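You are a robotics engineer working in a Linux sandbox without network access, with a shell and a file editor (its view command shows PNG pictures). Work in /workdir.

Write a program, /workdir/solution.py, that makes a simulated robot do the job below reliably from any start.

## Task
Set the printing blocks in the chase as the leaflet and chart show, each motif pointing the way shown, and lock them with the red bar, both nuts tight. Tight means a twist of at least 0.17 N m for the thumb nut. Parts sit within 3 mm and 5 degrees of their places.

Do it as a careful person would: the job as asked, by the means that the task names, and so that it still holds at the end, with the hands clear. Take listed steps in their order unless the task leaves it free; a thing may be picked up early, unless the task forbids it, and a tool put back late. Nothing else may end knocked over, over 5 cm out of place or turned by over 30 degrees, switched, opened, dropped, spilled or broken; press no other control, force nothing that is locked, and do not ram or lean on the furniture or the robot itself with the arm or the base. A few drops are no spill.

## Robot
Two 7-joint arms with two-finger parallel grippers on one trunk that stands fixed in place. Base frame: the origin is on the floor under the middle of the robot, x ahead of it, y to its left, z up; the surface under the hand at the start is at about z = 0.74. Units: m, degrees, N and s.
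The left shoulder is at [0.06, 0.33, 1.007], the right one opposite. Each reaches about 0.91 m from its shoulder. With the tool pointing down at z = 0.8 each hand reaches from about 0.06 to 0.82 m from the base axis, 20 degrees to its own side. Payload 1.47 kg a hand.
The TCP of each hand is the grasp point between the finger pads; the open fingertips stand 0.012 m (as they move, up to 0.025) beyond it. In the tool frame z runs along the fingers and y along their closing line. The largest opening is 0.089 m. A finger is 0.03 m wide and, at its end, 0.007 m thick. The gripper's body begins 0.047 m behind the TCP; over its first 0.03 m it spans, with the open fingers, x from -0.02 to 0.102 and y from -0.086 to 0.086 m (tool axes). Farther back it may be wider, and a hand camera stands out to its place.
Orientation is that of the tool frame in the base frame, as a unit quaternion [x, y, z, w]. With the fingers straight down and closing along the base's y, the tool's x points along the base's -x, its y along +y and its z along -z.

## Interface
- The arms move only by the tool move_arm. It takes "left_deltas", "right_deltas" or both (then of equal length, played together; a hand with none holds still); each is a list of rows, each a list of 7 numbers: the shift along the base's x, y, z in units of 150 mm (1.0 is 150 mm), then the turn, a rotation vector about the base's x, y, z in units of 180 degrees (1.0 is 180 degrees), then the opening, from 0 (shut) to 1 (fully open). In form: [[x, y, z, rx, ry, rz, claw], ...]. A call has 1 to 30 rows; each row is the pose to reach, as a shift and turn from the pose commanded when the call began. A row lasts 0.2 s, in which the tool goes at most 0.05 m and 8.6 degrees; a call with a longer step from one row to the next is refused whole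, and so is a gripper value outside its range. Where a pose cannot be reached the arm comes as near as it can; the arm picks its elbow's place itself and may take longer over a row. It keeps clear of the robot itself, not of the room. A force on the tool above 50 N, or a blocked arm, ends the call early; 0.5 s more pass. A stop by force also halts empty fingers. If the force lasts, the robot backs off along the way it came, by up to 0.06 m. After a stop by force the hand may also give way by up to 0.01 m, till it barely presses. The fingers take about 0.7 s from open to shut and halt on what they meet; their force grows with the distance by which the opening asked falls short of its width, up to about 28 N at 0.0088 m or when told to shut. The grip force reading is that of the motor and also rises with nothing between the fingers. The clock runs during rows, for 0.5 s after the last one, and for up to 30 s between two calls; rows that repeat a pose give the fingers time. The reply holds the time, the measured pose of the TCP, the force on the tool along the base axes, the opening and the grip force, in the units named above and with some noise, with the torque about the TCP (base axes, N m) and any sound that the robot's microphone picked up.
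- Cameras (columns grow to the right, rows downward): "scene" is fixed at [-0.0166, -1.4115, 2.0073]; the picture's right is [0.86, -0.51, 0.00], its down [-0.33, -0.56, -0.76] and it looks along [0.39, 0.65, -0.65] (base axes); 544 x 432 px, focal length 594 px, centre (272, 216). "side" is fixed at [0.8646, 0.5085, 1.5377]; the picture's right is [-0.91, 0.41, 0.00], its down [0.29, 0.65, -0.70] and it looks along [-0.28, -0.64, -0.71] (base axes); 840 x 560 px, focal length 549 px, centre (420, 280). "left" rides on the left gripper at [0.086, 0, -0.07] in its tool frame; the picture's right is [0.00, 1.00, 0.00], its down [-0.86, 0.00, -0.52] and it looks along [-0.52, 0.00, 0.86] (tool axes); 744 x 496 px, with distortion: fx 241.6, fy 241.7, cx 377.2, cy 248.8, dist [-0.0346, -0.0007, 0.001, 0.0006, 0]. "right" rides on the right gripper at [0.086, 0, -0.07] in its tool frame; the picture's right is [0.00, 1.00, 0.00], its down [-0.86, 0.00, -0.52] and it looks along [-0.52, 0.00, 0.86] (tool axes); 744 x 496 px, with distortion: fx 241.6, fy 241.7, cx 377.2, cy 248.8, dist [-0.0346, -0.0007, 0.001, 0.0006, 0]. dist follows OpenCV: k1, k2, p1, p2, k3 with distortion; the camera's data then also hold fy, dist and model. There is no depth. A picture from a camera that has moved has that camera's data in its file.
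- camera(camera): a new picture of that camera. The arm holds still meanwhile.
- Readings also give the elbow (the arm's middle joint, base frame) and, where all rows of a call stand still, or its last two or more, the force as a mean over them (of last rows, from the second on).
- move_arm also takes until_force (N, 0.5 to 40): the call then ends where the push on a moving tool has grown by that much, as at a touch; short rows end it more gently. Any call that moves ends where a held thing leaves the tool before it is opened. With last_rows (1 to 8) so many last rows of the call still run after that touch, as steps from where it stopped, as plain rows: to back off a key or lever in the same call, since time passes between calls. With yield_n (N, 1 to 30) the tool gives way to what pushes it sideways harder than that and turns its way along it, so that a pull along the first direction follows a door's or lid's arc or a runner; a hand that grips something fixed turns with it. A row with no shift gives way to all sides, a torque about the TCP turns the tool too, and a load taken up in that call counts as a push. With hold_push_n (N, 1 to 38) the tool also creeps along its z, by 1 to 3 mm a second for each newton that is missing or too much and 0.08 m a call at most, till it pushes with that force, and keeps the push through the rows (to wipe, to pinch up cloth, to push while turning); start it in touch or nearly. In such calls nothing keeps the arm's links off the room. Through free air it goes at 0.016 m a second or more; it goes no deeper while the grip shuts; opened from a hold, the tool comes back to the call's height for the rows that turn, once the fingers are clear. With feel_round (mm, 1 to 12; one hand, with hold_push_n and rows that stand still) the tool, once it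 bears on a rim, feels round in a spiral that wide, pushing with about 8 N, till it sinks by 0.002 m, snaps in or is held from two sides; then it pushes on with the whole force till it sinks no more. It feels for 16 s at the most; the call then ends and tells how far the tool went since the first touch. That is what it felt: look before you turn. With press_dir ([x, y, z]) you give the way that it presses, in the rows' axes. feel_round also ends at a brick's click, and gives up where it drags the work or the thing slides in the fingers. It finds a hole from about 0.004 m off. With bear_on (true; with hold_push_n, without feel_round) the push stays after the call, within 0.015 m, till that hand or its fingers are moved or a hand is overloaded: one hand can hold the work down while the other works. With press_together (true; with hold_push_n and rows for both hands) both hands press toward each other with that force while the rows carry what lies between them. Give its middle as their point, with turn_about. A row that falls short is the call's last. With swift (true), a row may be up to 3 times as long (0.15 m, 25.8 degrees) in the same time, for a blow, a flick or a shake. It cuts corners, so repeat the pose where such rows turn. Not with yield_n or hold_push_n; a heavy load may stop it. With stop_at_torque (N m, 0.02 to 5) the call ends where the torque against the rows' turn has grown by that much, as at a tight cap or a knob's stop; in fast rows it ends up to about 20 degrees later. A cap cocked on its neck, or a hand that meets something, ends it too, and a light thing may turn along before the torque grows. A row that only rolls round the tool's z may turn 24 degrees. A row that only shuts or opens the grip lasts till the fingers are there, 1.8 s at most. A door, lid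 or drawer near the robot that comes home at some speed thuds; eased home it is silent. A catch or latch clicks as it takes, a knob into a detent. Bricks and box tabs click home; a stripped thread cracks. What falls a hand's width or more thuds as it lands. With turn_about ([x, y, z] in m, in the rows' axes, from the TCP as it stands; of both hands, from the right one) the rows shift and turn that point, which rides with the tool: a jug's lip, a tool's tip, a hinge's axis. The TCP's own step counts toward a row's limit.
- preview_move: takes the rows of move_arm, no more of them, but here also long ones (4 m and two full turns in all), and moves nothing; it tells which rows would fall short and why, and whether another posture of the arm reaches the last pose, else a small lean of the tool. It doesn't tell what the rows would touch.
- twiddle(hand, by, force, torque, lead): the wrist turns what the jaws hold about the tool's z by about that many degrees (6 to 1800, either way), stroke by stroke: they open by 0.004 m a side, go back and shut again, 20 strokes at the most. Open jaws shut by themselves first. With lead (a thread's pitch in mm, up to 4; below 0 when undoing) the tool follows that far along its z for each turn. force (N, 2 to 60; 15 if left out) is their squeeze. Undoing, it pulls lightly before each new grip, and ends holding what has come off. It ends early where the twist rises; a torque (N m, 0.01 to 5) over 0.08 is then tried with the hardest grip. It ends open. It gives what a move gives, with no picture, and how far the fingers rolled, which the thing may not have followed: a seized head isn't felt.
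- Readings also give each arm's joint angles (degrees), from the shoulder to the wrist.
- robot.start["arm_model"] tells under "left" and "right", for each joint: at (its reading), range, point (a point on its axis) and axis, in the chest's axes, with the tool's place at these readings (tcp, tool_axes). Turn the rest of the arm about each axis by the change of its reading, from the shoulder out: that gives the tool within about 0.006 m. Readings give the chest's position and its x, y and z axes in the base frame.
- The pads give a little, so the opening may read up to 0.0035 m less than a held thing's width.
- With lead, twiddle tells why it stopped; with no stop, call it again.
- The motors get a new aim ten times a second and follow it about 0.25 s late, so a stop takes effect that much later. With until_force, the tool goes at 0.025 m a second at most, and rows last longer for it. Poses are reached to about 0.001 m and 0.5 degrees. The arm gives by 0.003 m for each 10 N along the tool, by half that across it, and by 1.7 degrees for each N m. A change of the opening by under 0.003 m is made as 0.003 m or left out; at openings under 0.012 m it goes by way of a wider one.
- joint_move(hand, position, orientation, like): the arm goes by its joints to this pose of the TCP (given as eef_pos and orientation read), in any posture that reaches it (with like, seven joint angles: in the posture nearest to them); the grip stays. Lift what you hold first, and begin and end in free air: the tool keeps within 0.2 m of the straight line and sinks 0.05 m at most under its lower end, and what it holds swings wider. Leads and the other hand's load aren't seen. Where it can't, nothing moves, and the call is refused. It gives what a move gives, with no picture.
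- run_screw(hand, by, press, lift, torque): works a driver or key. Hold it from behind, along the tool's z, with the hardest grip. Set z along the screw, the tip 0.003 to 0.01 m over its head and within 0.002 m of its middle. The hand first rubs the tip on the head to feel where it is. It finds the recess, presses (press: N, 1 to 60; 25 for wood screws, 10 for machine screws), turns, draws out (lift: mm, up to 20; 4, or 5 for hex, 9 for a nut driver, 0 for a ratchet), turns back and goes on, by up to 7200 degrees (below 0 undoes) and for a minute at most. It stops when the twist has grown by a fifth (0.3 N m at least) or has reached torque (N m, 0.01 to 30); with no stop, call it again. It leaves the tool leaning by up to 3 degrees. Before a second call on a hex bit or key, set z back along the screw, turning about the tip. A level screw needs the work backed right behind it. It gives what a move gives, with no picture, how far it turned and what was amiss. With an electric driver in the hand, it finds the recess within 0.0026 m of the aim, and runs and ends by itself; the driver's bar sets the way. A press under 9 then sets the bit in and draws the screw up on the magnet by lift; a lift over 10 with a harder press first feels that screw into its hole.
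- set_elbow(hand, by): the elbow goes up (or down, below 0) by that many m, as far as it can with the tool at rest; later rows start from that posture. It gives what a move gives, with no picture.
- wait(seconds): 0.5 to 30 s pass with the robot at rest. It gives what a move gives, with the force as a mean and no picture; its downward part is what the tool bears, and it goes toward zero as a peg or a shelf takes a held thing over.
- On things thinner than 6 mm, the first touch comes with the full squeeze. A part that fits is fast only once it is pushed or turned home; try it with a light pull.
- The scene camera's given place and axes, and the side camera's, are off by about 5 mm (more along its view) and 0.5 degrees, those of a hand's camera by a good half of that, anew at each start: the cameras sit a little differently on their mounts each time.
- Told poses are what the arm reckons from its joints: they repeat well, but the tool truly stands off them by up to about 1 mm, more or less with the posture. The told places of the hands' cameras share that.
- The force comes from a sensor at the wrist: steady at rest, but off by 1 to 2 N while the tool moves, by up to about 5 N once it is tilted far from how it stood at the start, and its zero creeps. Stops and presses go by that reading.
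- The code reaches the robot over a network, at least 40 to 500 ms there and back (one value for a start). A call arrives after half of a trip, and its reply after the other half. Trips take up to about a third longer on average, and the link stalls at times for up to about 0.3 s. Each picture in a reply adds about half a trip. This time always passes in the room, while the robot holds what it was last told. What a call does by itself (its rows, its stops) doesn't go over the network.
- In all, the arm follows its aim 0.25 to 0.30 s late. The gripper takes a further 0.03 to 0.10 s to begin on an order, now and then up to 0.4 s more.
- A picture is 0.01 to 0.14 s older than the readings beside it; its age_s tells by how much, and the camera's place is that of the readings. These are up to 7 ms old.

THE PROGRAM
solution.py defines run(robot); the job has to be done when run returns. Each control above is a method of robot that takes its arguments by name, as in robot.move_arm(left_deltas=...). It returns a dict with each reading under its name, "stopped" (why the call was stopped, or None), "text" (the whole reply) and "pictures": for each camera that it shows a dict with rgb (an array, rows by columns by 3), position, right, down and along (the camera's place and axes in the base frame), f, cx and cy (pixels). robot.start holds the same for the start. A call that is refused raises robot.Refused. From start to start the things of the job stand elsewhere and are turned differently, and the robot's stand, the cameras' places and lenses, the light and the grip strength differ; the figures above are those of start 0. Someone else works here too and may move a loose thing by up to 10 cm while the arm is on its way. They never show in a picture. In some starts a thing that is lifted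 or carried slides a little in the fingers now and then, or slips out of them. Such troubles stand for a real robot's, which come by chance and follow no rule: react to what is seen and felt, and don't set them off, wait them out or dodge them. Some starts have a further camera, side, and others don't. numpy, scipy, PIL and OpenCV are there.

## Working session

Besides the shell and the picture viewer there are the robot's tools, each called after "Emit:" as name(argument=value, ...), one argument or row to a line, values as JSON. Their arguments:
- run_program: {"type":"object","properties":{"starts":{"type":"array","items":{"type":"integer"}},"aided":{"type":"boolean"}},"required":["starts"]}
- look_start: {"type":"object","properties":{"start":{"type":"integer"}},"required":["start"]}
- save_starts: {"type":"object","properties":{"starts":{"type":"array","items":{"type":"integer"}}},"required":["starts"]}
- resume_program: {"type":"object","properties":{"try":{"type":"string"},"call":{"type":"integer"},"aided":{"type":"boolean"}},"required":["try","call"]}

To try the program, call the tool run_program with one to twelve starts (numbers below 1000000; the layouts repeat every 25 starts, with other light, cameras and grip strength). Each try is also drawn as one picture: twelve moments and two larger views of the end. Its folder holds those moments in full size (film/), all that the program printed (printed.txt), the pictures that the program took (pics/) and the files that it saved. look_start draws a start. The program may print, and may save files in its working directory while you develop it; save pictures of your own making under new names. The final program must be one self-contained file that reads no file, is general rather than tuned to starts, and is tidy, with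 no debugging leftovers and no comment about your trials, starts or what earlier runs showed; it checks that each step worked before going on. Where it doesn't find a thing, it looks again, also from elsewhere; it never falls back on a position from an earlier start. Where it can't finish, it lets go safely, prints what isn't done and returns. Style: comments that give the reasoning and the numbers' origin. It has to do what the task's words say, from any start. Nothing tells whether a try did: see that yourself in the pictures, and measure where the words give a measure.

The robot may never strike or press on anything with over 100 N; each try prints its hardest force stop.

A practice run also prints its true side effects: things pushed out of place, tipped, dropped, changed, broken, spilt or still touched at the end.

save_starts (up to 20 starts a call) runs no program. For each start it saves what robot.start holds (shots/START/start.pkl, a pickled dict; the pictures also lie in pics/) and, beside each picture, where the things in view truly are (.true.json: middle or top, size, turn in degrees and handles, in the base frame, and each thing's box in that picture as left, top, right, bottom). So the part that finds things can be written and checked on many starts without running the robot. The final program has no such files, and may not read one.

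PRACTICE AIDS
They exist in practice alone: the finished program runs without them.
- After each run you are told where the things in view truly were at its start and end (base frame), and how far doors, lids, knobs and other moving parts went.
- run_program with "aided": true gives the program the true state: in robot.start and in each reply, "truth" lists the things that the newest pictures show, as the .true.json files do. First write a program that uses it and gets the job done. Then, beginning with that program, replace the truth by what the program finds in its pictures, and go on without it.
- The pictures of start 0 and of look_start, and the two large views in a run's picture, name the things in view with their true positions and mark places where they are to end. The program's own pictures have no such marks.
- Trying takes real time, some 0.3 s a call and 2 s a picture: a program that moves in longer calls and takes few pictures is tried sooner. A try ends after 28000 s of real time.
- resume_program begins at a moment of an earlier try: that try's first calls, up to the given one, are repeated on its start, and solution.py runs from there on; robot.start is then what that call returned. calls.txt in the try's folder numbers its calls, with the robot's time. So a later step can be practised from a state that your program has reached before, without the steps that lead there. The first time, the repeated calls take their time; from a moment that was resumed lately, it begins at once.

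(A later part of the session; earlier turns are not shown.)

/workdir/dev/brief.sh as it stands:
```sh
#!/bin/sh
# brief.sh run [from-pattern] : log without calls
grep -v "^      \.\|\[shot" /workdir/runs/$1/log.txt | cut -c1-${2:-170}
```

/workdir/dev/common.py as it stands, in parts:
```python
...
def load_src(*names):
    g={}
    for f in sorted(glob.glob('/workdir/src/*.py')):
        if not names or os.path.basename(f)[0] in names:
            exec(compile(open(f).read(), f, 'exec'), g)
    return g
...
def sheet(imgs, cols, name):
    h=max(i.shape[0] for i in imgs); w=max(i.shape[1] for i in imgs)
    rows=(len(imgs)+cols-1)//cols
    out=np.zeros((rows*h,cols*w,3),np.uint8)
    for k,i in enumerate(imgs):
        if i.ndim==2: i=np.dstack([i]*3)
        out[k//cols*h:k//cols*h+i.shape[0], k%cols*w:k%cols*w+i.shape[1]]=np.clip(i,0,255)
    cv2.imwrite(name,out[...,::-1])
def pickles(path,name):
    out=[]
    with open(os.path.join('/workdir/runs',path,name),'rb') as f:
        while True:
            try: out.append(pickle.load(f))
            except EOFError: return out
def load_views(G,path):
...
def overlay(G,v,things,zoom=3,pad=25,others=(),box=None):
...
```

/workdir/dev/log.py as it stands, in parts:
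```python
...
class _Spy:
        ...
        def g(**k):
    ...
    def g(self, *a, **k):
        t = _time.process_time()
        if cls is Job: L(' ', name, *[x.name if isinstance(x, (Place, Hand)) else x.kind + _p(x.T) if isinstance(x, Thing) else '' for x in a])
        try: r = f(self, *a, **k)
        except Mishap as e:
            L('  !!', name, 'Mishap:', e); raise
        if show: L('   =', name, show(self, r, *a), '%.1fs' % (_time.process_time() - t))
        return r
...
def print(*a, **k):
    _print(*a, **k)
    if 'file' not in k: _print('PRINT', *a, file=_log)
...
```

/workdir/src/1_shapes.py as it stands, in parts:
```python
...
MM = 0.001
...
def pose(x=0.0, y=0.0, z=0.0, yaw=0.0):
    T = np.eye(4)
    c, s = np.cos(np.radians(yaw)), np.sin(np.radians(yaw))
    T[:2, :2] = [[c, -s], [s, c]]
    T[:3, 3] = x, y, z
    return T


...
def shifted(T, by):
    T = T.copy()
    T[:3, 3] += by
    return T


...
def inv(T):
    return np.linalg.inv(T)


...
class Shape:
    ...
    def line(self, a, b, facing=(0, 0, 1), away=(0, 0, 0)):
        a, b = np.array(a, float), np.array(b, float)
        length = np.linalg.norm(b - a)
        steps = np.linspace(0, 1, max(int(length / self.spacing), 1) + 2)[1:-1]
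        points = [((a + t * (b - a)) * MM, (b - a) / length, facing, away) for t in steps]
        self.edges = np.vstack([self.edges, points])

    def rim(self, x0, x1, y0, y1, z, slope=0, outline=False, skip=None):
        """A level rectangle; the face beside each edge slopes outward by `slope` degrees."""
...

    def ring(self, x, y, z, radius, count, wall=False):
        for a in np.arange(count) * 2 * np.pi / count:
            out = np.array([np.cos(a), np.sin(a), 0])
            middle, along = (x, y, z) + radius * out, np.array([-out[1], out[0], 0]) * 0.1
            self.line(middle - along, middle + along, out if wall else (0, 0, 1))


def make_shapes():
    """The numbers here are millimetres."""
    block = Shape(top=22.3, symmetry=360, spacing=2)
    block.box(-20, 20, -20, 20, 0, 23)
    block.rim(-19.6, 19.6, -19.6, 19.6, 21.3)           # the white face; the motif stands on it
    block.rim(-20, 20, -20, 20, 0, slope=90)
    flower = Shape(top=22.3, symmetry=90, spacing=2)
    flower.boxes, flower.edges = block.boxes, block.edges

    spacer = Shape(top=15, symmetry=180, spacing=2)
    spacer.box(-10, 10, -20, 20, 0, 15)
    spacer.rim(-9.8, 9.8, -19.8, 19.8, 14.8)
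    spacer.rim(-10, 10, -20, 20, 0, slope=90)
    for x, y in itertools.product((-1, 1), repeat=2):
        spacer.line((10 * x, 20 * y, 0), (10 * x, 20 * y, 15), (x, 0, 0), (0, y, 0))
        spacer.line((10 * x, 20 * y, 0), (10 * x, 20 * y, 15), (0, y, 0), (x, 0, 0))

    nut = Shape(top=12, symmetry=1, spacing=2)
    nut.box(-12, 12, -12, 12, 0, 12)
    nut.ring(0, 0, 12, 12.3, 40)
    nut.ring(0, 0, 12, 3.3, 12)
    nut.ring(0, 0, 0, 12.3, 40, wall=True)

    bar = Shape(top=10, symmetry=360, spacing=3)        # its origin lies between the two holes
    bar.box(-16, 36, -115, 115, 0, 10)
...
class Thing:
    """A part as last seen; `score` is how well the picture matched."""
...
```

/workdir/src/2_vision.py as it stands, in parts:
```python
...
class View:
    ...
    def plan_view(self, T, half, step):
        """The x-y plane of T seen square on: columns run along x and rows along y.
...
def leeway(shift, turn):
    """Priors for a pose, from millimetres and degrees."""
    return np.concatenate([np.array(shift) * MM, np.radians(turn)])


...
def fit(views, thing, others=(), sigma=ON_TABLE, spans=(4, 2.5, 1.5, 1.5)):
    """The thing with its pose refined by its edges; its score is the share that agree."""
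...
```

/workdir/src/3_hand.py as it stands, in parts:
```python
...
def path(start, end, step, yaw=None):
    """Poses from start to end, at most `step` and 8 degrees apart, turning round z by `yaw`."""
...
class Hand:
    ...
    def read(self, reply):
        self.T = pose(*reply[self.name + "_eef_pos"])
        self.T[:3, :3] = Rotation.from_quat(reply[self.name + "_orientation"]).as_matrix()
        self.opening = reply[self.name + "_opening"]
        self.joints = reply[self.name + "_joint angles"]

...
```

```bash
cd /workdir && awk '/fill the tulip of column 1/{f=1} f' runs/010_start27/log.txt | head -48 | cut -c1-150
```

```text
  fill the tulip of column 1
   = next_move direct True cost -0.7 left tulip(453.2 478.5 739.4 y-1.6 t0.0) lean 0 width 40 drop (594.6 193.7 748.0 y-0.0 t0.0) 0.3s
  pick tulip(453.2 478.5 739.4 y-1.6 t0.0) 
      .120 253s move l [603.  193.5 870.2] h0.1 o47.6 F [0.1, 0.1, 0.0] tz0.000 [ 14  23   1 103   0  54  14] e1.26  
      .121 256s join l [454.4 477.5 869.9] h-1.6 o47.6 F [0.0, 0.0, 0.0] tz-0.010 [ -8  -1 -12 136   0  46 -22] e1.30  
      .122 258s move l [452.3 479.9 819.6] h-1.6 o47.6 F [0.2, -0.2, 0.1] tz0.000 [ -9   5 -12 139   1  36 -23] e1.30  
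      [shot 23 left call 123 ]
      fit tulip [23] pre 0.92 score 0.84 (452.5 478.6 739.5 y-1.7 t0.0) d [0.8 0.1 0.1] [ 0.  0. -0.]
      .124 260s move l [451.8 479.5 800.4] h-1.6 o47.6 F [0.1, 0.0, 0.2] tz0.000 [ -9   8 -12 139   2  33 -24] e1.29  
      .125 263s move l [452.2 478.9 774.5] h-1.7 o47.6 F [0.0, -0.1, -0.2] tz0.000 [ -9  12 -11 140   4  29 -26] e1.28 uf 
      .126 265s move l [451.9 478.7 774.5] h-1.7 o40.0 F [0.0, -0.2, 0.2] tz0.000 [ -9  12 -11 140   4  29 -26] e1.28  
  put_in tulip(452.5 478.6 739.5 y-1.7 t0.0)   the tulip of column 1
  bring tulip(452.5 478.6 739.5 y-1.7 t0.0)  
      .127 268s move l [594.4 193.4 828.3] h-0.2 o40.0 F [0.2, 0.0, -0.2] tz0.000 [ 13  25   2 108  -1  47  15] e1.25  
      [shot 24 left call 128 ]
      fit tulip [24] pre 1.00 score 0.68 (594.0 193.4 793.5 y-0.2 t0.3) d [-0.5 -0.   0.1] [ 0. -0.  0.]
      fit tulip [24] pre 1.00 score 0.61 (592.3 193.4 793.1 y-0.2 t7.1) d [-2.2 -0.  -0.3] [0.  7.3 0. ]
      fit chase [24] pre 0.52 score 0.85 (699.9 100.6 739.5 y-0.0 t0.0) d [-0.7 -0.1 -0.5] [ 0.  0. -0.]
  lower  
      .129 271s move l [594.2 193.8 810.5] h-0.1 o40.0 F [0.2, 0.0, -0.3] tz0.000 [ 13  27   2 108  -1  45  15] e1.25  
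      .130 274s move l [594.7 193.4 792.5] h-0.1 o40.0 F [-0.1, -0.1, 0.3] tz0.010 [ 13  29   1 109  -2  43  16] e1.24 uf stopped in row 11 (left hand
      .131 275s move l [594.8 194.1 797.6] h-0.1 o40.0 F [0.0, 0.1, -0.5] tz0.000 [ 13  28   2 109  -1  43  15] e1.24  
      .132 277s move l [594.  194.4 797.9] h-0.2 o40.0 F [-0.4, -1.7, 0.6] tz-0.030 [ 12  28   2 109  -1  43  15] e1.24  
      .133 279s move l [593.9 193.9 792.4] h-0.1 o40.0 F [0.1, -3.1, 0.5] tz0.040 [ 13  29   2 109  -1  42  15] e1.24 uf stopped in row 5 (left hand):
      .134 280s move l [592.9 194.2 796.4] h-0.1 o40.0 F [0.2, -4.3, -1.7] tz0.080 [ 12  28   2 109  -1  43  14] e1.24  
      .135 282s move l [594.3 193.8 796.6] h-0.1 o40.0 F [-0.3, -2.7, -0.5] tz0.020 [ 13  28   2 108  -1  44  15] e1.24  
      .136 284s move l [595.9 193.4 792.2] h-0.1 o40.0 F [0.6, -0.7, 0.3] tz-0.020 [ 13  29   2 108  -2  43  15] e1.24 uf stopped in row 6 (left hand)
      .137 285s move l [594.8 193.6 797.4] h0.0 o40.0 F [0.2, 0.0, -0.5] tz0.000 [ 13  28   1 108  -2  44  15] e1.24  
      .138 287s move l [594.4 195.3 798.6] h-0.2 o40.0 F [0.4, -2.6, 1.4] tz-0.060 [ 12  28   2 109  -1  43  14] e1.24  
      .139 289s move l [593.8 194.1 792.4] h-0.0 o40.0 F [0.2, -1.1, 0.3] tz0.000 [ 12  29   2 109  -1  42  15] e1.24 uf stopped in row 6 (left hand):
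      .140 291s move l [594.  193.9 797.2] h-0.0 o40.0 F [0.1, 0.0, -0.4] tz0.000 [ 12  28   2 109  -1  43  15] e1.24  
      .141 292s move l [595.2 191.4 797.8] h0.0 o40.0 F [-0.5, 2.5, 1.6] tz-0.050 [ 13  28   2 108  -2  44  16] e1.24  
      .142 294s move l [595.1 191.4 797.9] h-0.0 o40.0 F [0.1, 1.3, 0.7] tz-0.030 [ 13  28   2 108  -1  43  16] e1.24 uf stopped in row 4 (left hand):
      .143 296s move l [594.2 189.4 801.8] h-0.0 o40.0 F [0.2, -0.2, -0.2] tz0.000 [ 13  28   2 108  -1  44  16] e1.24  
  !! put_in Mishap: the tulip of column 1 doesn't go in
  !! fill Mishap: the tulip of column 1 doesn't go in
PRINT the tulip of column 1: the tulip of column 1 doesn't go in
  recover
      .144 297s move l [594.4 189.5 801.9] h-0.0 o48.8 F [0.0, -0.2, 0.1] tz0.000 [ 13  28   2 108  -1  44  16] e1.24  
      .145 299s move l [594.2 189.7 846.9] h-0.0 o48.8 F [0.2, -0.3, 0.2] tz0.000 [ 13  23   2 107  -1  50  16] e1.25  
  survey
  overview 
      .146 300s move l [593.7 189.9 869.3] h-0.0 o88.8 F [0.0, 0.0, 0.0] tz0.000 [ 13  21   2 106  -1  53  15] e1.26  
      .147 303s join l [369.7 420.5 939.8] h0.3 o88.8 F [-0.4, 0.3, 0.0] tz-0.010 [-55 -55  34 164  52  52 -57] e1.21  
      .148 304s move l [369.9 419.3 940.1] h-0.1 o88.8 F [-0.6, 0.2, 0.0] tz-0.020 [-55 -55  34 165  52  52 -57] e1.21  
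      [shot 25 left call 149 ]
      .150 308s join l [620.2 400.6 939.7] h-0.1 o88.8 F [-0.6, -0.1, 0.1] tz0.000 [ 23   7 -31 124  15  26 -19] e1.29  
      .151 309s move l [619.8 400.  940.4] h0.1 o88.8 F [-0.6, 0.3, -0.1] tz-0.020 [ 23   6 -31 124  15  26 -19] e1.29  
```

```bash
cd /workdir && cat > dev/t12.py <<'E'
import sys; sys.path.insert(0,'dev')
from common import *
G=load_src('1','2')
ims=[]
for run,n in (('010_start27',24),('010_start28',35),('010_start28',23),('010_start26',9)):
    vs=load_views(G,run); fs=[f for f in pickles(run,'fits.pkl') if f['shots']==[n] and f['kind']!='chase']
    for f in fs:
        ims.append(overlay(G,vs[n],[G['Thing'](f['kind'],f['T'])],zoom=3,box=(300,230,455,370)))
sheet(ims,4,'/tmp/a.png')
E
python dev/t12.py
```

```text
(no output)
```

View /tmp/a.png

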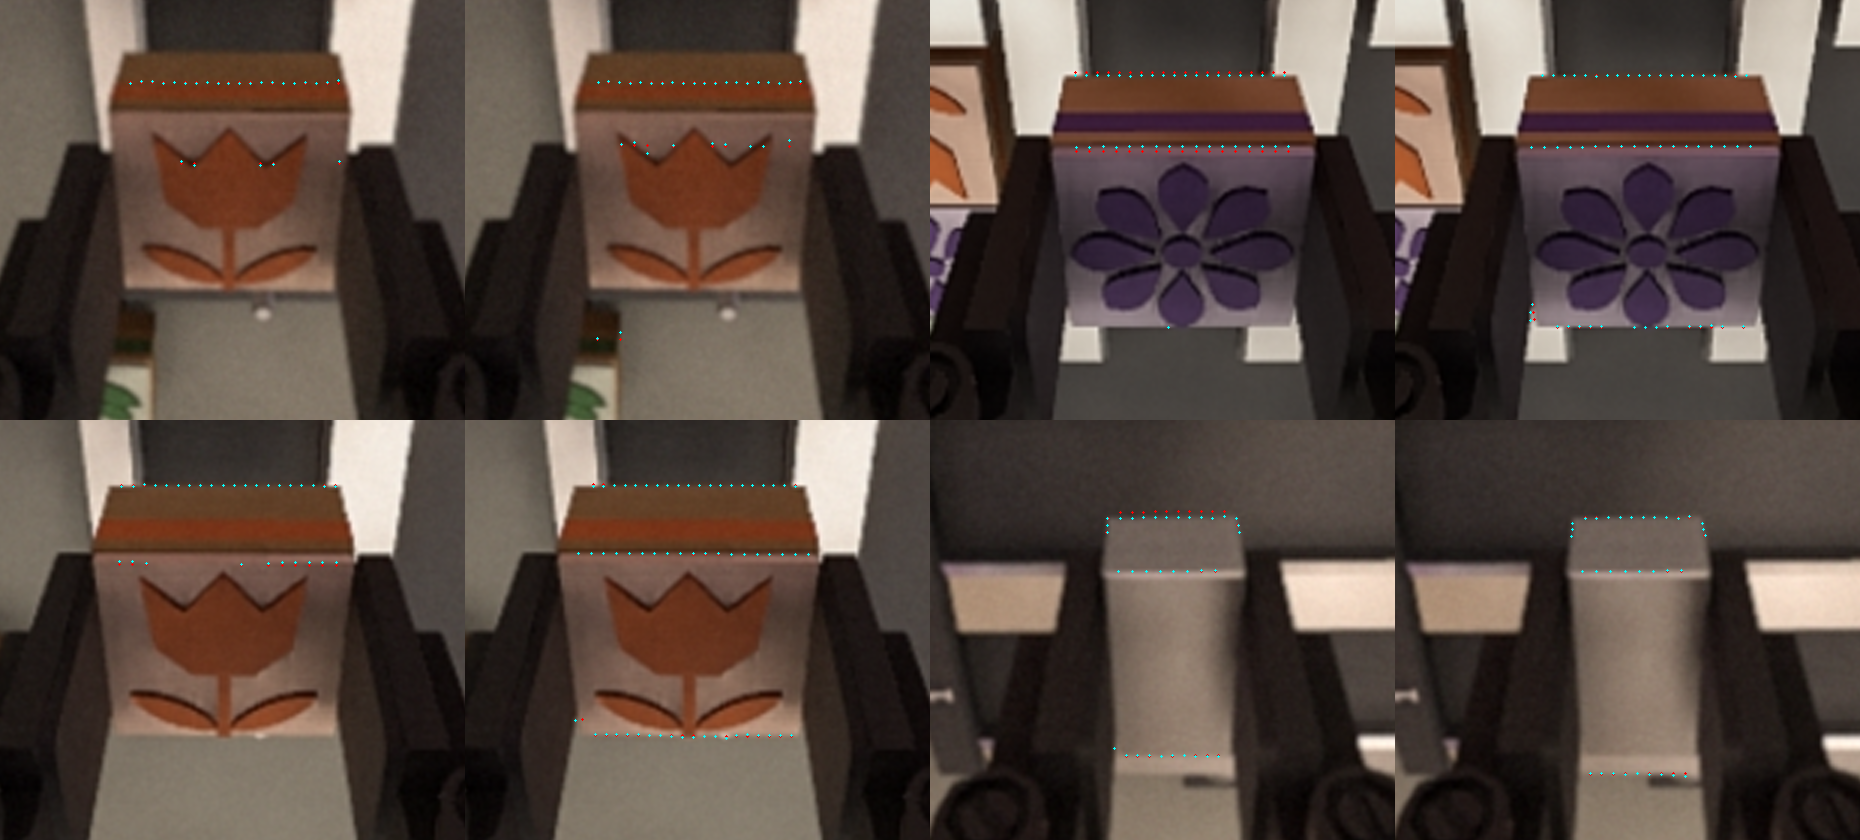

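```bash
cd /workdir && awk '/fill the flower of column 4/{f=1} f' runs/010_start25/log.txt | head -62 | grep -v "\[shot" | cut -c1-175; dev/brief.sh 010_start25 | grep "next_move\|offset (" | cut -c1-150 | head -50
```

```text
  fill the flower of column 4
   = next_move direct True cost 7.0 left flower(801.5 67.3 739.9 y-38.9 t0.0) lean 37 width 40 drop (575.9 -292.3 748.0 y-90.0 t0.0) 0.4s
      .253 390s move r [ 662.9 -292.9  869.3] h-0.1 o48.1 F [0.6, -0.1, 0.9] tz-0.010 [ 2 31  2 91 -1 58  4] e1.23  
      .254 392s join r [ 299.4 -550.1 1000.5] h-40.0 o48.1 F [0.3, 0.1, 1.0] tz-0.010 [-42 -30   0 139   0  70  -3] e1.29  
      .255 393s move r [ 300.4 -549.9  999.9] h-40.1 o48.1 F [0.3, 0.0, 0.9] tz0.000 [-42 -30   0 139   0  71  -2] e1.29  
  pick flower(801.5 67.3 739.9 y-38.9 t0.0) 
      .256 395s join l [673.8 114.1 870.2] h-39.1 o27.9 F [-1.8, -1.4, 0.2] tz0.200 [ 21  26  -1 111  56  14 -70] e1.25  
      .257 397s move l [796.   71.  816.9] h-39.1 o48.1 F [-2.0, -1.3, 0.4] tz0.210 [ 23  54  -6  73  44  23 -55] e1.13  
      fit flower [48] pre 0.85 score 1.00 (801.6 66.5 739.9 y-38.9 t0.0) d [ 0.6 -0.6 -0. ] [0. 0. 0.]
      .259 398s move l [797.   70.6 798.3] h-39.0 o48.1 F [-1.9, -1.2, 0.0] tz0.200 [ 22  57  -5  72  45  21 -56] e1.12  
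      .260 400s move l [797.4  70.1 772.3] h-39.1 o48.1 F [-1.9, -1.3, 0.4] tz0.210 [ 21  60  -3  71  45  19 -58] e1.11 uf 
      .261 402s move l [797.5  70.4 772.2] h-38.5 o40.1 F [-2.0, -1.3, 0.1] tz0.200 [ 21  60  -3  71  45  19 -57] e1.11  
  put_in flower(801.6 66.5 739.9 y-38.9 t0.0)   the flower of column 4
  bring flower(801.6 66.5 739.9 y-38.9 t0.0)  
      .262 406s move l [ 532.3 -234.9  830. ] h-89.9 o40.1 F [-1.3, -0.8, 0.4] tz0.120 [ 37  48  12  82  36  30 -75] e1.17  
      .263 408s move l [ 576.2 -286.6  825.1] h-89.8 o40.1 F [-1.1, -0.8, 0.4] tz0.120 [ 41  65   8  51  29  41 -65] e1.08  
      fit flower [49] pre 1.00 score 1.00 (576.0 -292.1 792.8 y-89.8 t0.1) d [-0.1 -0.2  0.1] [0.  0.  0.1]
      fit flower [49] pre 1.00 score 0.97 (576.0 -292.0 793.8 y-89.6 t0.5) d [-0.1 -0.1  1. ] [0.  0.5 0.3]
      fit chase [49] pre 0.61 score 0.80 (700.2 -201.0 740.3 y-0.1 t0.0) d [-0.7 -1.8  0.3] [-0.   0.  -0.1]
  lower  
      .265 409s move l [ 574.7 -288.1  808.6] h-90.0 o40.1 F [-1.0, -0.8, 0.4] tz0.100 [ 41  67   9  51  29  40 -66] e1.07  
      .266 412s move l [ 575.5 -288.6  780.4] h-90.0 o40.1 F [-1.7, -0.4, 3.5] tz0.130 [ 41  70  10  49  29  38 -67] e1.06 uf 
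      .267 414s move l [ 575.5 -288.7  777.2] h-90.0 o48.1 F [-1.1, -0.9, 0.7] tz0.100 [ 41  71  10  49  29  38 -67] e1.06  
      .268 415s move l [ 575.4 -288.9  823.2] h-90.0 o48.1 F [-1.2, -0.8, 0.5] tz0.110 [ 41  66   9  51  28  41 -65] e1.08  
  offset flower(576.2 -292.3 748.0 y-90.0 t0.0) the flower of column 4
      fit chase [50] pre 0.61 score 0.80 (700.3 -201.3 740.3 y-0.1 t0.0) d [-0.5 -2.   0.3] [-0.   0.  -0.1]
      fit flower [50] pre 1.00 score 1.00 (575.5 -294.6 748.4 y-89.9 t0.0) d [0.5 0.1 0. ] [-0.   0.   0.2]
   = offset (-44.6 -0.5 0.0 y-89.8 t0.0) 0.0s
  push_home flower(576.2 -292.8 748.0 y-89.8 t0.0) the flower of column 4
  !! push_home Mishap: no room to push the flower of column 4
  !! fill Mishap: no room to push the flower of column 4
PRINT the flower of column 4: no room to push the flower of column 4
  recover
      .270 416s move l [ 575.4 -289.   823.3] h-90.0 o56.0 F [-1.1, -0.8, 0.7] tz0.100 [ 41  66   9  51  28  41 -65] e1.08  
      .271 417s move l [ 575.4 -288.4  868.1] h-90.0 o56.0 F [-1.2, -0.9, 0.6] tz0.100 [ 41  62   8  51  27  44 -62] e1.10  
  survey
  overview 
      .272 419s move l [ 476.  -168.7  869.7] h-90.1 o88.7 F [-1.0, -0.8, 0.6] tz0.100 [ 32  28  16 106  45  26 -83] e1.24  
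      .273 422s join l [369.9 420.3 939.9] h-0.1 o88.7 F [-1.0, -1.0, 0.1] tz0.080 [-55 -55  34 165  52  52 -58] e1.21  
      .274 422s move l [369.9 420.  939.7] h-0.1 o88.7 F [-1.1, -0.9, 0.2] tz0.070 [-55 -55  34 164  52  53 -57] e1.21  
      .276 425s join l [620.3 399.3 940.3] h0.1 o88.7 F [-0.8, -1.3, 0.7] tz0.080 [ 25   7 -33 124  14  26 -18] e1.29  
      .277 426s move l [619.7 401.2 939.5] h-0.2 o88.7 F [-1.1, -0.6, 0.2] tz0.040 [ 25   7 -33 124  15  26 -20] e1.29  
      .279 428s join l [620.1  99.9 940.4] h0.0 o88.7 F [-0.9, -0.8, 0.4] tz0.050 [ -7  16  34 111 -34  36  49] e1.28  
      .280 429s move l [620.  100.3 940.3] h-0.2 o88.7 F [-1.1, -0.9, 0.4] tz0.060 [ -8  16  34 112 -33  35  48] e1.28  
      .282 431s join l [369.4 100.4 939.8] h0.2 o88.7 F [-1.2, -0.9, 0.2] tz0.060 [ 38 -26   5 153 -24  37  60] e1.29  
      .283 432s move l [370.3  99.8 940. ] h-0.1 o88.7 F [-1.0, -1.0, 0.3] tz0.070 [ 38 -26   5 154 -24  36  60] e1.29  
      .285 435s join l [300.  550.5 999.8] h39.9 o88.7 F [0.1, -0.1, 0.7] tz-0.010 [-42 -30   0 139   0  70  -2] e1.29  
      .286 436s move l [299.5 549.1 999.7] h39.9 o88.7 F [0.0, 0.0, 0.6] tz-0.010 [-42 -30   0 139   0  71  -2] e1.29  
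      .287 438s join r [ 370.3 -419.9  939.7] h0.0 o48.1 F [0.3, 0.0, 1.1] tz-0.010 [-55 -55  34 164  52  52 -57] e1.21  
      .288 439s move r [ 370.1 -420.1  939.8] h0.0 o88.7 F [0.4, 0.1, 0.9] tz-0.010 [-55 -55  34 164  52  52 -57] e1.21  
      .290 442s join r [ 620.3 -399.9  939.8] h0.2 o88.7 F [0.2, 0.2, 0.8] tz-0.010 [ 24   6 -31 124  15  26 -19] e1.29  
      .291 443s move r [ 619.8 -399.8  939.7] h0.2 o88.7 F [0.4, 0.0, 1.2] tz0.000 [ 24   6 -31 124  14  26 -19] e1.29  
      .293 445s join r [ 620.2 -100.   939.9] h0.2 o88.7 F [0.4, -0.1, 0.8] tz0.000 [ -7  16  34 112 -34  36  48] e1.28  
   = next_move direct True cost 4.1 right spacer(782.8 -379.7 739.7 y51.7 t0.0) lean 4 width 20 drop (673.9 -168.3 748.0 y-180.0 t0.0) 0.1s
   = offset (-16.4 0.4 -0.0 y179.9 t0.0) 0.0s
   = offset (0.2 0.3 0.0 y-179.9 t0.0) 0.0s
   = next_move direct False cost 3.5 left spacer(757.9 133.7 739.1 y-84.0 t0.0) lean 8 width 20 drop (625.0 25.0 740.0 y-90.0 t0.0) 0.3s
   = next_move direct True cost 2.4 right spacer(625.0 25.0 740.0 y-90.0 t0.0) lean 0 width 20 drop (673.9 -292.3 748.0 y0.0 t0.0) 0.1s
   = offset (-16.4 -0.3 0.0 y-0.3 t0.0) 0.0s
   = offset (-0.8 -0.3 0.0 y-0.3 t0.0) 0.0s
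   = next_move direct True cost 1.4 right flower(524.0 -534.6 739.7 y-37.9 t0.0) lean 0 width 40 drop (674.9 -106.3 748.0 y0.0 t0.0) 0.4s
   = offset (0.1 -0.7 -0.0 y0.0 t0.0) 0.0s
   = next_move direct True cost 0.3 right leaf(534.6 -12.0 739.3 y38.4 t0.0) lean 0 width 40 drop (634.9 -106.3 748.0 y0.0 t0.0) 0.3s
   = offset (-0.4 0.4 -0.0 y-0.2 t0.0) 0.0s
   = next_move direct True cost 0.2 right tulip(473.4 56.4 738.7 y94.1 t0.0) lean 0 width 40 drop (594.9 -106.3 748.0 y0.0 t0.0) 0.3s
   = offset (-0.4 -0.7 -0.0 y-0.1 t0.0) 0.0s
   = next_move direct True cost 0.2 right tulip(549.0 83.1 739.5 y143.0 t0.0) lean 0 width 40 drop (654.9 -168.3 748.0 y-180.0 t0.0) 0.2s
   = offset (-0.4 -0.4 -0.0 y180.0 t0.0) 0.1s
   = next_move direct True cost 1.6 right flower(614.8 -644.2 739.8 y-41.0 t0.0) lean 0 width 40 drop (614.9 -168.3 748.0 y0.0 t0.0) 0.5s
   = offset (-0.5 -0.7 -0.0 y-0.0 t0.0) 0.1s
   = next_move direct True cost 1.6 right leaf(375.3 -312.0 739.2 y81.6 t0.0) lean 0 width 40 drop (574.9 -168.3 748.0 y-180.0 t0.0) 0.2s
   = offset (-0.5 0.4 -0.0 y-179.9 t0.0) 0.0s
   = next_move direct True cost 2.4 right flower(718.7 -623.5 740.0 y-42.5 t0.0) lean 8 width 40 drop (674.9 -230.3 748.0 y0.0 t0.0) 0.4s
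   = offset (0.1 0.3 0.0 y0.4 t0.0) 0.0s
   = next_move direct True cost 2.1 right leaf(696.4 70.9 739.5 y1.4 t0.0) lean 16 width 40 drop (634.9 -230.3 748.0 y0.0 t0.0) 0.1s
   = offset (0.3 -1.0 -0.0 y0.1 t0.0) 0.0s
   = next_move direct True cost 0.7 right tulip(398.7 -206.7 739.2 y69.7 t0.0) lean 0 width 40 drop (594.9 -230.3 748.0 y0.0 t0.0) 0.2s
   = offset (-0.6 0.6 -0.0 y0.0 t0.0) 0.1s
   = next_move direct True cost 1.1 right tulip(540.8 -381.6 739.5 y115.5 t0.0) lean 0 width 40 drop (654.9 -292.3 748.0 y-180.0 t0.0) 0.1s
   = offset (-0.4 -0.6 0.0 y179.8 t0.0) 0.0s
   = next_move direct True cost 7.0 left flower(801.5 67.3 739.9 y-38.9 t0.0) lean 37 width 40 drop (575.9 -292.3 748.0 y-90.0 t0.0) 0.4s
   = offset (-44.6 -0.5 0.0 y-89.8 t0.0) 0.0s
  !! next_move Mishap: no way to bring a flower there
  !! next_move Mishap: no way to bring a flower there
  !! next_move Mishap: no way to bring a flower there
  !! next_move Mishap: no way to bring a flower there
  !! next_move Mishap: no way to bring a flower there
```

```bash
cd /workdir && cat > dev/t13.py <<'E'
import sys; sys.path.insert(0,'dev')
from common import *
G=load_src('1','2'); pose=G['pose']; from scipy.spatial.transform import Rotation as R
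ims=[]
for run,ns in (('010_start28',(17,20,29,35)),('010_start25',(19,22,25,37))):
    vs=load_views(G,run); F=pickles(run,'fits.pkl')
    for n in ns:
        f=[f for f in F if f['shots']==[n] and f['kind']!='chase'][0]
        v=vs[n]; T=f['T0']
        P=T@pose(0.02,0,0.011); P[:3,:3]=P[:3,:3]@np.array([[0,0,1],[1,0,0],[0,1,0]])
        c,w=v.plan_view(P,0.022,0.0001)
        im=np.clip(c[::-1]*170,0,255).astype(np.uint8).copy()[60:380]
        for z in range(0,25,5): cv2.line(im,(0,int(220-60-(z-11)*10)),(30,int(220-60-(z-11)*10)),(0,255,0),1)
        ims.append(im)
        prof=c[:,120:320].mean(1); g=np.linalg.norm(np.gradient(cv2.GaussianBlur(prof,(1,0),sigmaX=0.01,sigmaY=4),axis=0),axis=1)
        pk=[i for i in range(1,len(g)-1) if g[i]>g[i-1] and g[i]>=g[i+1] and g[i]>0.004]
        print(run,n,f['kind'],[(round((i-220)/10+11,1),round(float(g[i]*1000))) for i in pk])
sheet(ims,4,'/tmp/a.png')
E
python dev/t13.py
```

```text
010_start28 17 flower [(0.1, 13), (10.8, 24), (16.1, 30), (18.3, 35), (19.6, 66), (21.4, 15), (24.4, 11), (28.9, 25)]
010_start28 20 leaf [(0.4, 13), (10.5, 29), (15.8, 29), (18.0, 15), (19.7, 40), (21.6, 9), (23.2, 7)]
010_start28 29 flower [(1.0, 20), (11.7, 31), (16.9, 28), (20.4, 35), (22.5, 18), (25.2, 9), (29.7, 26)]
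010_start28 35 flower [(0.6, 12), (11.5, 23), (16.7, 28), (18.8, 22), (20.3, 52), (22.4, 14), (24.9, 10), (29.4, 26)]
010_start25 19 flower [(0.2, 13), (10.9, 25), (16.1, 32), (18.8, 18), (20.2, 52), (21.7, 20), (22.7, 5), (24.5, 11), (29.1, 23)]
010_start25 22 leaf [(1.8, 16), (13.0, 32), (17.9, 31), (20.1, 19), (21.6, 52), (23.5, 19), (25.6, 9)]
010_start25 25 tulip [(1.0, 9), (11.8, 9), (17.0, 11), (18.9, 18), (20.6, 60), (22.3, 17), (25.3, 9), (28.0, 16), (30.9, 9), (32.4, 5)]
010_start25 37 flower [(0.7, 15), (11.2, 20), (16.2, 24), (18.9, 36), (20.2, 59), (22.2, 19), (25.3, 5), (27.1, 4), (32.1, 18)]
```

View /tmp/a.png

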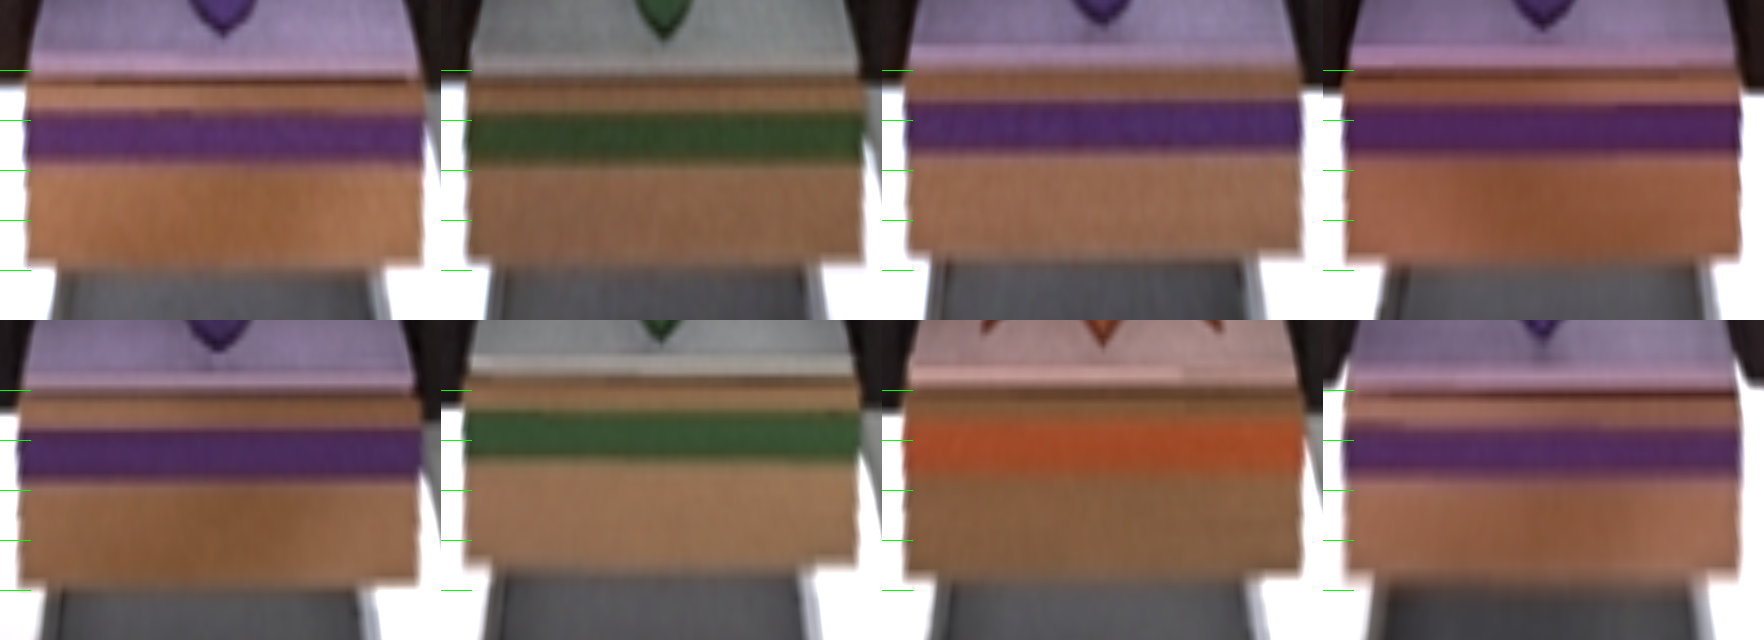

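```bash
cd /workdir && python - <<'E'
s=open('src/1_shapes.py').read()
s=s.replace('''    block.rim(-19.6, 19.6, -19.6, 19.6, 21.3)           # the white face; the motif stands on it
    block.rim(-20, 20, -20, 20, 0, slope=90)
''','''    block.rim(-19.6, 19.6, -19.6, 19.6, 21, outline=True)       # the white plate under the motif
    block.rim(-19.6, 19.6, -19.6, 19.6, 19, slope=82)
    for z in (10.5, 15.5):                                      # a stripe, if seen well
        block.rim(-20, 20, -20, 20, z, slope=110)
    block.rim(-20, 20, -20, 20, 0, slope=90)
    block.corners(20, 20, 18)
''')
s=s.replace('''    for x, y in itertools.product((-1, 1), repeat=2):
        spacer.line((10 * x, 20 * y, 0), (10 * x, 20 * y, 15), (x, 0, 0), (0, y, 0))
        spacer.line((10 * x, 20 * y, 0), (10 * x, 20 * y, 15), (0, y, 0), (x, 0, 0))
''','''    spacer.corners(10, 20, 15)
''')
s=s.replace('''    def ring(self''','''    def corners(self, half_x, half_y, height):
        """The upright edges of a box, where they are outlines."""
        for x, y in itertools.product((-1, 1), repeat=2):
            for faces in itertools.permutations(((x, 0, 0), (0, y, 0))):
                self.line((x * half_x, y * half_y, 0), (x * half_x, y * half_y, height), *faces)

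    def ring(self''')
open('src/1_shapes.py','w').write(s)
E
cat > dev/t14.py <<'E'
import sys,time,itertools; sys.path.insert(0,'dev')
from common import *
G=load_src('1','2'); globals().update({k:G[k] for k in 'pose Thing fit leeway inv MM shifted'.split()}); from scipy.spatial.transform import Rotation as R
ims=[]
for run in sys.argv[1:]:
    vs=load_views(G,run); F=pickles(run,'fits.pkl')
    for n,v in enumerate(vs):
        fs=[f for f in F if f['shots']==[n] and f['kind']!='chase']
        if len(fs)!=2 or fs[0]['T0'][2,3]<0.78: continue
        T=fs[0]['T0']; kind=fs[0]['kind']; v.clear[:]=1
        closing=abs((inv(T)@v.tool)[:3,1]); along=np.cross(v.tool[:3,1],(0,0,1))
        t=time.time(); res=[]
        for a,z in itertools.product((0,-4,4,-8,8),(0,-4,-8,-12,-16)):
            g=Thing(kind,shifted(T,(a*along+(0,0,z))*MM))
            r=fit([v],g,(),leeway(2-1.5*closing,0.5+2*closing),(4,2.5,1.5,1.5))
            d=(r.T-T)[:3,3]/MM; res.append((r.score,d@along,d[2],d@v.tool[:3,1],np.degrees(R.from_matrix(r.T[:3,:3]@T[:3,:3].T).as_rotvec()@v.tool[:3,1]),r,a,z))
        zero=res[0]; res.sort(key=lambda r:-r[0]); b=res[0]
        sec=[r for r in res if np.hypot(r[1]-b[1],r[2]-b[2])>2.5][:1]
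        print(run[-2:],n,kind[:4],'%.2f a%.1f z%.1f c%.1f p%.1f'%b[:5],'| zero %.2f a%.1f z%.1f c%.1f p%.1f'%zero[:5],'| 2nd','%.2f a%.1f z%.1f c%.1f p%.1f'%sec[0][:5] if sec else '','%.1fs'%(time.time()-t))
        if b[0]<0.9 or kind in('nut','spacer'): ims.append(overlay(G,v,[b[5]],zoom=2,box=(300,230,455,370)))
sheet(ims,6,'/tmp/a.png')
E
python dev/t14.py 010_start25 010_start26 010_start27 010_start28
```

```text
25 9 spac 0.86 a-0.1 z-0.4 c0.2 p-4.4 | zero 0.86 a-0.1 z-0.4 c0.2 p-4.4 | 2nd 0.85 a0.3 z-2.9 c0.3 p-1.7 0.1s
25 13 spac 0.97 a1.6 z-1.1 c-0.4 p-2.2 | zero 0.96 a1.3 z-0.6 c-0.4 p-1.9 | 2nd 0.89 a3.4 z-3.1 c-0.4 p-3.5 0.1s
25 15 spac 0.99 a2.9 z-3.2 c0.2 p-1.6 | zero 0.93 a1.6 z-2.2 c0.2 p-0.9 | 2nd 0.62 a0.3 z-3.7 c0.2 p0.1 0.1s
25 19 flow 0.99 a-0.5 z0.7 c0.1 p0.9 | zero 0.99 a-0.5 z0.7 c0.1 p0.9 | 2nd 0.71 a5.5 z-10.2 c-0.0 p4.8 0.2s
25 22 leaf 0.99 a0.6 z0.7 c0.0 p1.1 | zero 0.99 a0.6 z0.7 c0.0 p1.1 | 2nd 0.83 a4.3 z-5.6 c1.1 p3.2 0.2s
25 25 tuli 0.98 a0.0 z0.8 c-0.1 p0.6 | zero 0.98 a0.0 z0.8 c-0.1 p0.6 | 2nd 0.78 a3.4 z-5.0 c-1.1 p2.5 0.2s
25 28 tuli 0.99 a0.6 z0.5 c-0.0 p0.8 | zero 0.99 a0.6 z0.5 c-0.0 p0.8 | 2nd 0.82 a4.1 z-5.6 c0.9 p3.0 0.2s
25 31 flow 1.00 a-0.2 z-0.1 c0.0 p0.8 | zero 1.00 a-0.2 z-0.1 c0.0 p0.8 | 2nd 0.69 a5.8 z-11.0 c-0.1 p4.7 0.2s
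25 34 leaf 0.98 a-0.3 z0.4 c0.1 p0.9 | zero 0.98 a-0.3 z0.4 c0.1 p0.9 | 2nd 0.77 a5.9 z-11.2 c0.1 p5.2 0.2s
25 37 flow 0.97 a0.3 z-0.0 c0.0 p0.1 | zero 0.97 a0.3 z-0.0 c0.0 p0.1 | 2nd 0.80 a3.1 z-6.4 c1.1 p1.5 0.2s
25 40 leaf 1.00 a0.3 z0.2 c-0.2 p0.2 | zero 1.00 a0.3 z0.2 c-0.2 p0.2 | 2nd 0.83 a4.1 z-10.1 c1.1 p-3.2 0.2s
25 43 tuli 1.00 a0.4 z0.9 c-0.2 p1.0 | zero 0.99 a0.2 z1.1 c-0.1 p1.0 | 2nd 0.86 a4.3 z-6.2 c1.1 p3.7 0.2s
25 46 tuli 0.98 a0.3 z0.5 c0.1 p0.8 | zero 0.98 a0.3 z0.5 c0.1 p0.8 | 2nd 0.90 a3.9 z-5.9 c1.2 p3.0 0.2s
25 49 flow 1.00 a0.3 z-6.7 c-0.6 p-0.2 | zero 0.85 a0.4 z0.7 c0.2 p-0.9 | 2nd 0.85 a0.4 z0.7 c0.2 p-0.9 0.1s
26 9 spac 0.91 a1.6 z-1.4 c0.2 p0.9 | zero 0.85 a0.4 z-0.6 c0.2 p-0.5 | 2nd 0.72 a8.5 z-11.5 c-0.7 p0.6 0.1s
26 31 spac 0.86 a0.1 z-0.3 c-0.1 p0.6 | zero 0.86 a0.1 z-0.3 c-0.1 p0.6 | 2nd 0.72 a2.3 z-2.3 c0.0 p-0.6 0.1s
27 9 spac 0.94 a0.7 z-0.6 c-0.3 p0.7 | zero 0.94 a0.7 z-0.6 c-0.3 p0.7 | 2nd 0.76 a2.7 z-2.4 c-0.4 p-0.4 0.1s
27 13 spac 0.88 a0.7 z-0.8 c0.2 p0.2 | zero 0.86 a0.1 z-0.3 c0.1 p0.6 | 2nd 0.80 a2.9 z-3.0 c0.3 p-3.2 0.1s
27 17 flow 0.99 a0.2 z0.2 c-0.4 p0.2 | zero 0.99 a-0.1 z0.5 c-0.4 p0.3 | 2nd 0.86 a4.1 z-6.6 c0.9 p2.6 0.2s
27 20 leaf 0.85 a-1.2 z0.7 c-0.1 p1.1 | zero 0.85 a-1.2 z0.7 c-0.1 p1.1 | 2nd 0.57 a7.0 z0.2 c-0.0 p2.0 0.2s
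27 24 tuli 0.98 a0.4 z-9.7 c-0.6 p-0.7 | zero 0.51 a0.9 z0.7 c-0.6 p-4.2 | 2nd 0.88 a-2.2 z-4.9 c0.2 p-2.0 0.2s
27 67 tuli 0.98 a0.2 z0.9 c-0.5 p0.4 | zero 0.98 a0.2 z0.9 c-0.5 p0.4 | 2nd 0.76 a4.3 z-5.7 c0.7 p2.1 0.2s
27 89 tuli 0.92 a-0.0 z1.3 c-0.1 p0.4 | zero 0.92 a-0.0 z1.3 c-0.1 p0.4 | 2nd 0.83 a1.8 z-1.6 c-0.7 p1.1 0.2s
27 111 tuli 0.81 a4.0 z-5.8 c1.0 p2.4 | zero 0.76 a-0.1 z1.1 c-0.3 p0.7 | 2nd 0.80 a0.5 z0.2 c-0.2 p0.6 0.2s
28 9 spac 1.00 a1.8 z-1.1 c-0.3 p-0.5 | zero 0.88 a1.1 z-0.6 c-0.3 p-1.8 | 2nd 0.80 a3.8 z-3.0 c-0.3 p-3.4 0.2s
28 13 spac 0.89 a1.1 z-0.8 c0.1 p0.2 | zero 0.78 a0.4 z-0.4 c0.1 p-0.8 | 2nd 0.75 a2.9 z-2.7 c0.3 p-2.2 0.2s
28 17 flow 1.00 a0.3 z-0.4 c-0.3 p0.3 | zero 0.99 a0.0 z-0.0 c-0.3 p0.2 | 2nd 0.90 a4.7 z-8.4 c1.1 p3.1 0.2s
28 20 leaf 0.99 a0.3 z-0.1 c-0.3 p-0.1 | zero 0.99 a0.3 z-0.1 c-0.3 p-0.1 | 2nd 0.86 a5.0 z-8.5 c1.1 p2.7 0.2s
28 23 tuli 0.97 a1.1 z-3.5 c-0.7 p0.6 | zero 0.97 a0.9 z-3.3 c-0.6 p0.7 | 2nd 0.76 a5.6 z-11.8 c0.7 p3.4 0.2s
28 26 tuli 0.90 a0.6 z1.5 c-0.1 p-0.1 | zero 0.90 a0.3 z1.8 c-0.1 p0.0 | 2nd 0.67 a4.7 z-6.1 c1.1 p2.7 0.2s
28 29 flow 1.00 a0.4 z0.3 c-0.1 p0.4 | zero 1.00 a0.4 z0.3 c-0.1 p0.4 | 2nd 0.88 a4.3 z-6.6 c0.8 p2.7 0.2s
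28 32 leaf 0.99 a-0.5 z1.0 c-0.1 p0.6 | zero 0.99 a-0.5 z1.0 c-0.1 p0.6 | 2nd 0.64 a6.2 z-11.6 c-0.0 p5.4 0.2s
28 35 flow 0.98 a0.4 z-0.3 c0.2 p1.1 | zero 0.98 a0.4 z-0.3 c0.2 p1.1 | 2nd 0.71 a5.5 z-9.5 c-0.9 p4.4 0.2s
28 38 leaf 0.99 a-0.6 z-0.2 c-0.5 p0.3 | zero 0.99 a-0.6 z-0.2 c-0.5 p0.3 | 2nd 0.80 a4.6 z-12.9 c1.4 p3.6 0.2s
28 41 tuli 0.96 a-0.2 z-0.3 c-0.2 p1.0 | zero 0.96 a-0.2 z-0.3 c-0.2 p1.0 | 2nd 0.69 a6.7 z-16.0 c0.3 p4.5 0.2s
28 45 tuli 0.95 a1.3 z0.7 c0.0 p1.2 | zero 0.87 a1.9 z1.0 c0.1 p-4.7 | 2nd 0.79 a4.3 z-6.9 c-1.0 p2.9 0.2s
28 49 flow 0.98 a2.9 z-0.9 c-0.1 p1.1 | zero 0.56 a0.3 z-2.4 c0.3 p1.7 | 2nd 0.56 a0.3 z-2.4 c0.3 p1.7 0.2s
28 52 leaf 0.97 a0.5 z0.1 c-0.2 p0.9 | zero 0.97 a0.5 z0.1 c-0.2 p0.9 | 2nd 0.54 a-3.3 z-6.0 c-1.0 p3.6 0.2s
28 55 bar 0.87 a-0.0 z-0.0 c-0.1 p0.0 | zero 0.87 a-0.0 z-0.0 c-0.1 p0.0 | 2nd 0.53 a-0.3 z-3.3 c0.7 p-0.7 0.2s
28 58 nut 0.73 a7.0 z-3.5 c-0.4 p-2.1 | zero 0.59 a0.9 z1.8 c0.0 p0.9 | 2nd 0.68 a4.9 z-1.7 c-0.4 p-0.5 0.1s
28 62 nut 0.77 a7.3 z-5.9 c0.5 p-1.6 | zero 0.62 a0.7 z-0.1 c-0.0 p2.3 | 2nd 0.73 a4.3 z-3.3 c0.4 p0.4 0.1s
```

View /tmp/a.png

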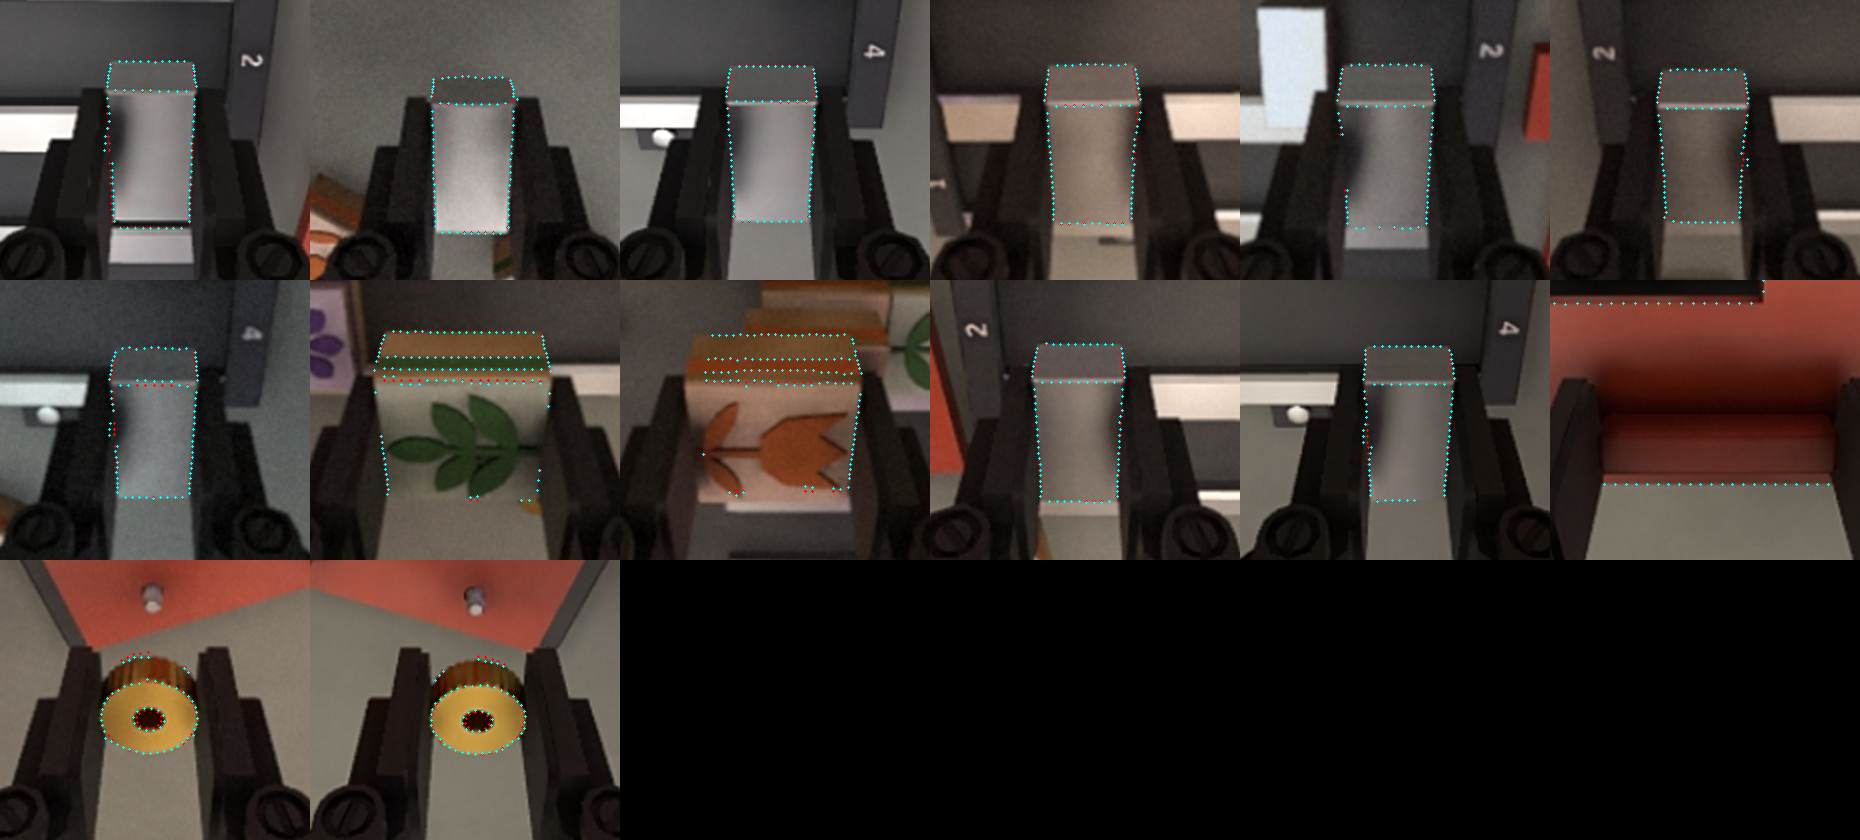

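```bash
cd /workdir && cat > dev/t15.py <<'E'
import sys; sys.path.insert(0,'dev')
from common import *
G=load_src('1','2')
ims=[]
for run,n,box in (('010_start25',49,(315,215,440,340)),('010_start28',58,(335,260,420,345)),('010_start28',57,(345,205,410,270)),('010_start28',60,(345,205,410,270))):
    vs=load_views(G,run); fs=[f for f in pickles(run,'fits.pkl') if f['shots']==[n] and f['kind']!='chase']
    f=fs[0]; v=vs[n]; v.clear[:]=1
    v.rgb=np.clip((v.rgb/255)**0.7*255,0,255)
    z=int(round(500/(box[2]-box[0])))
    ims.append(overlay(G,v,[G['Thing'](f['kind'],f['T0'] if n in(49,58) else f['T'])],zoom=z,box=box))
sheet(ims,4,'/tmp/a.png')
E
python dev/t15.py
```

```text
(no output)
```

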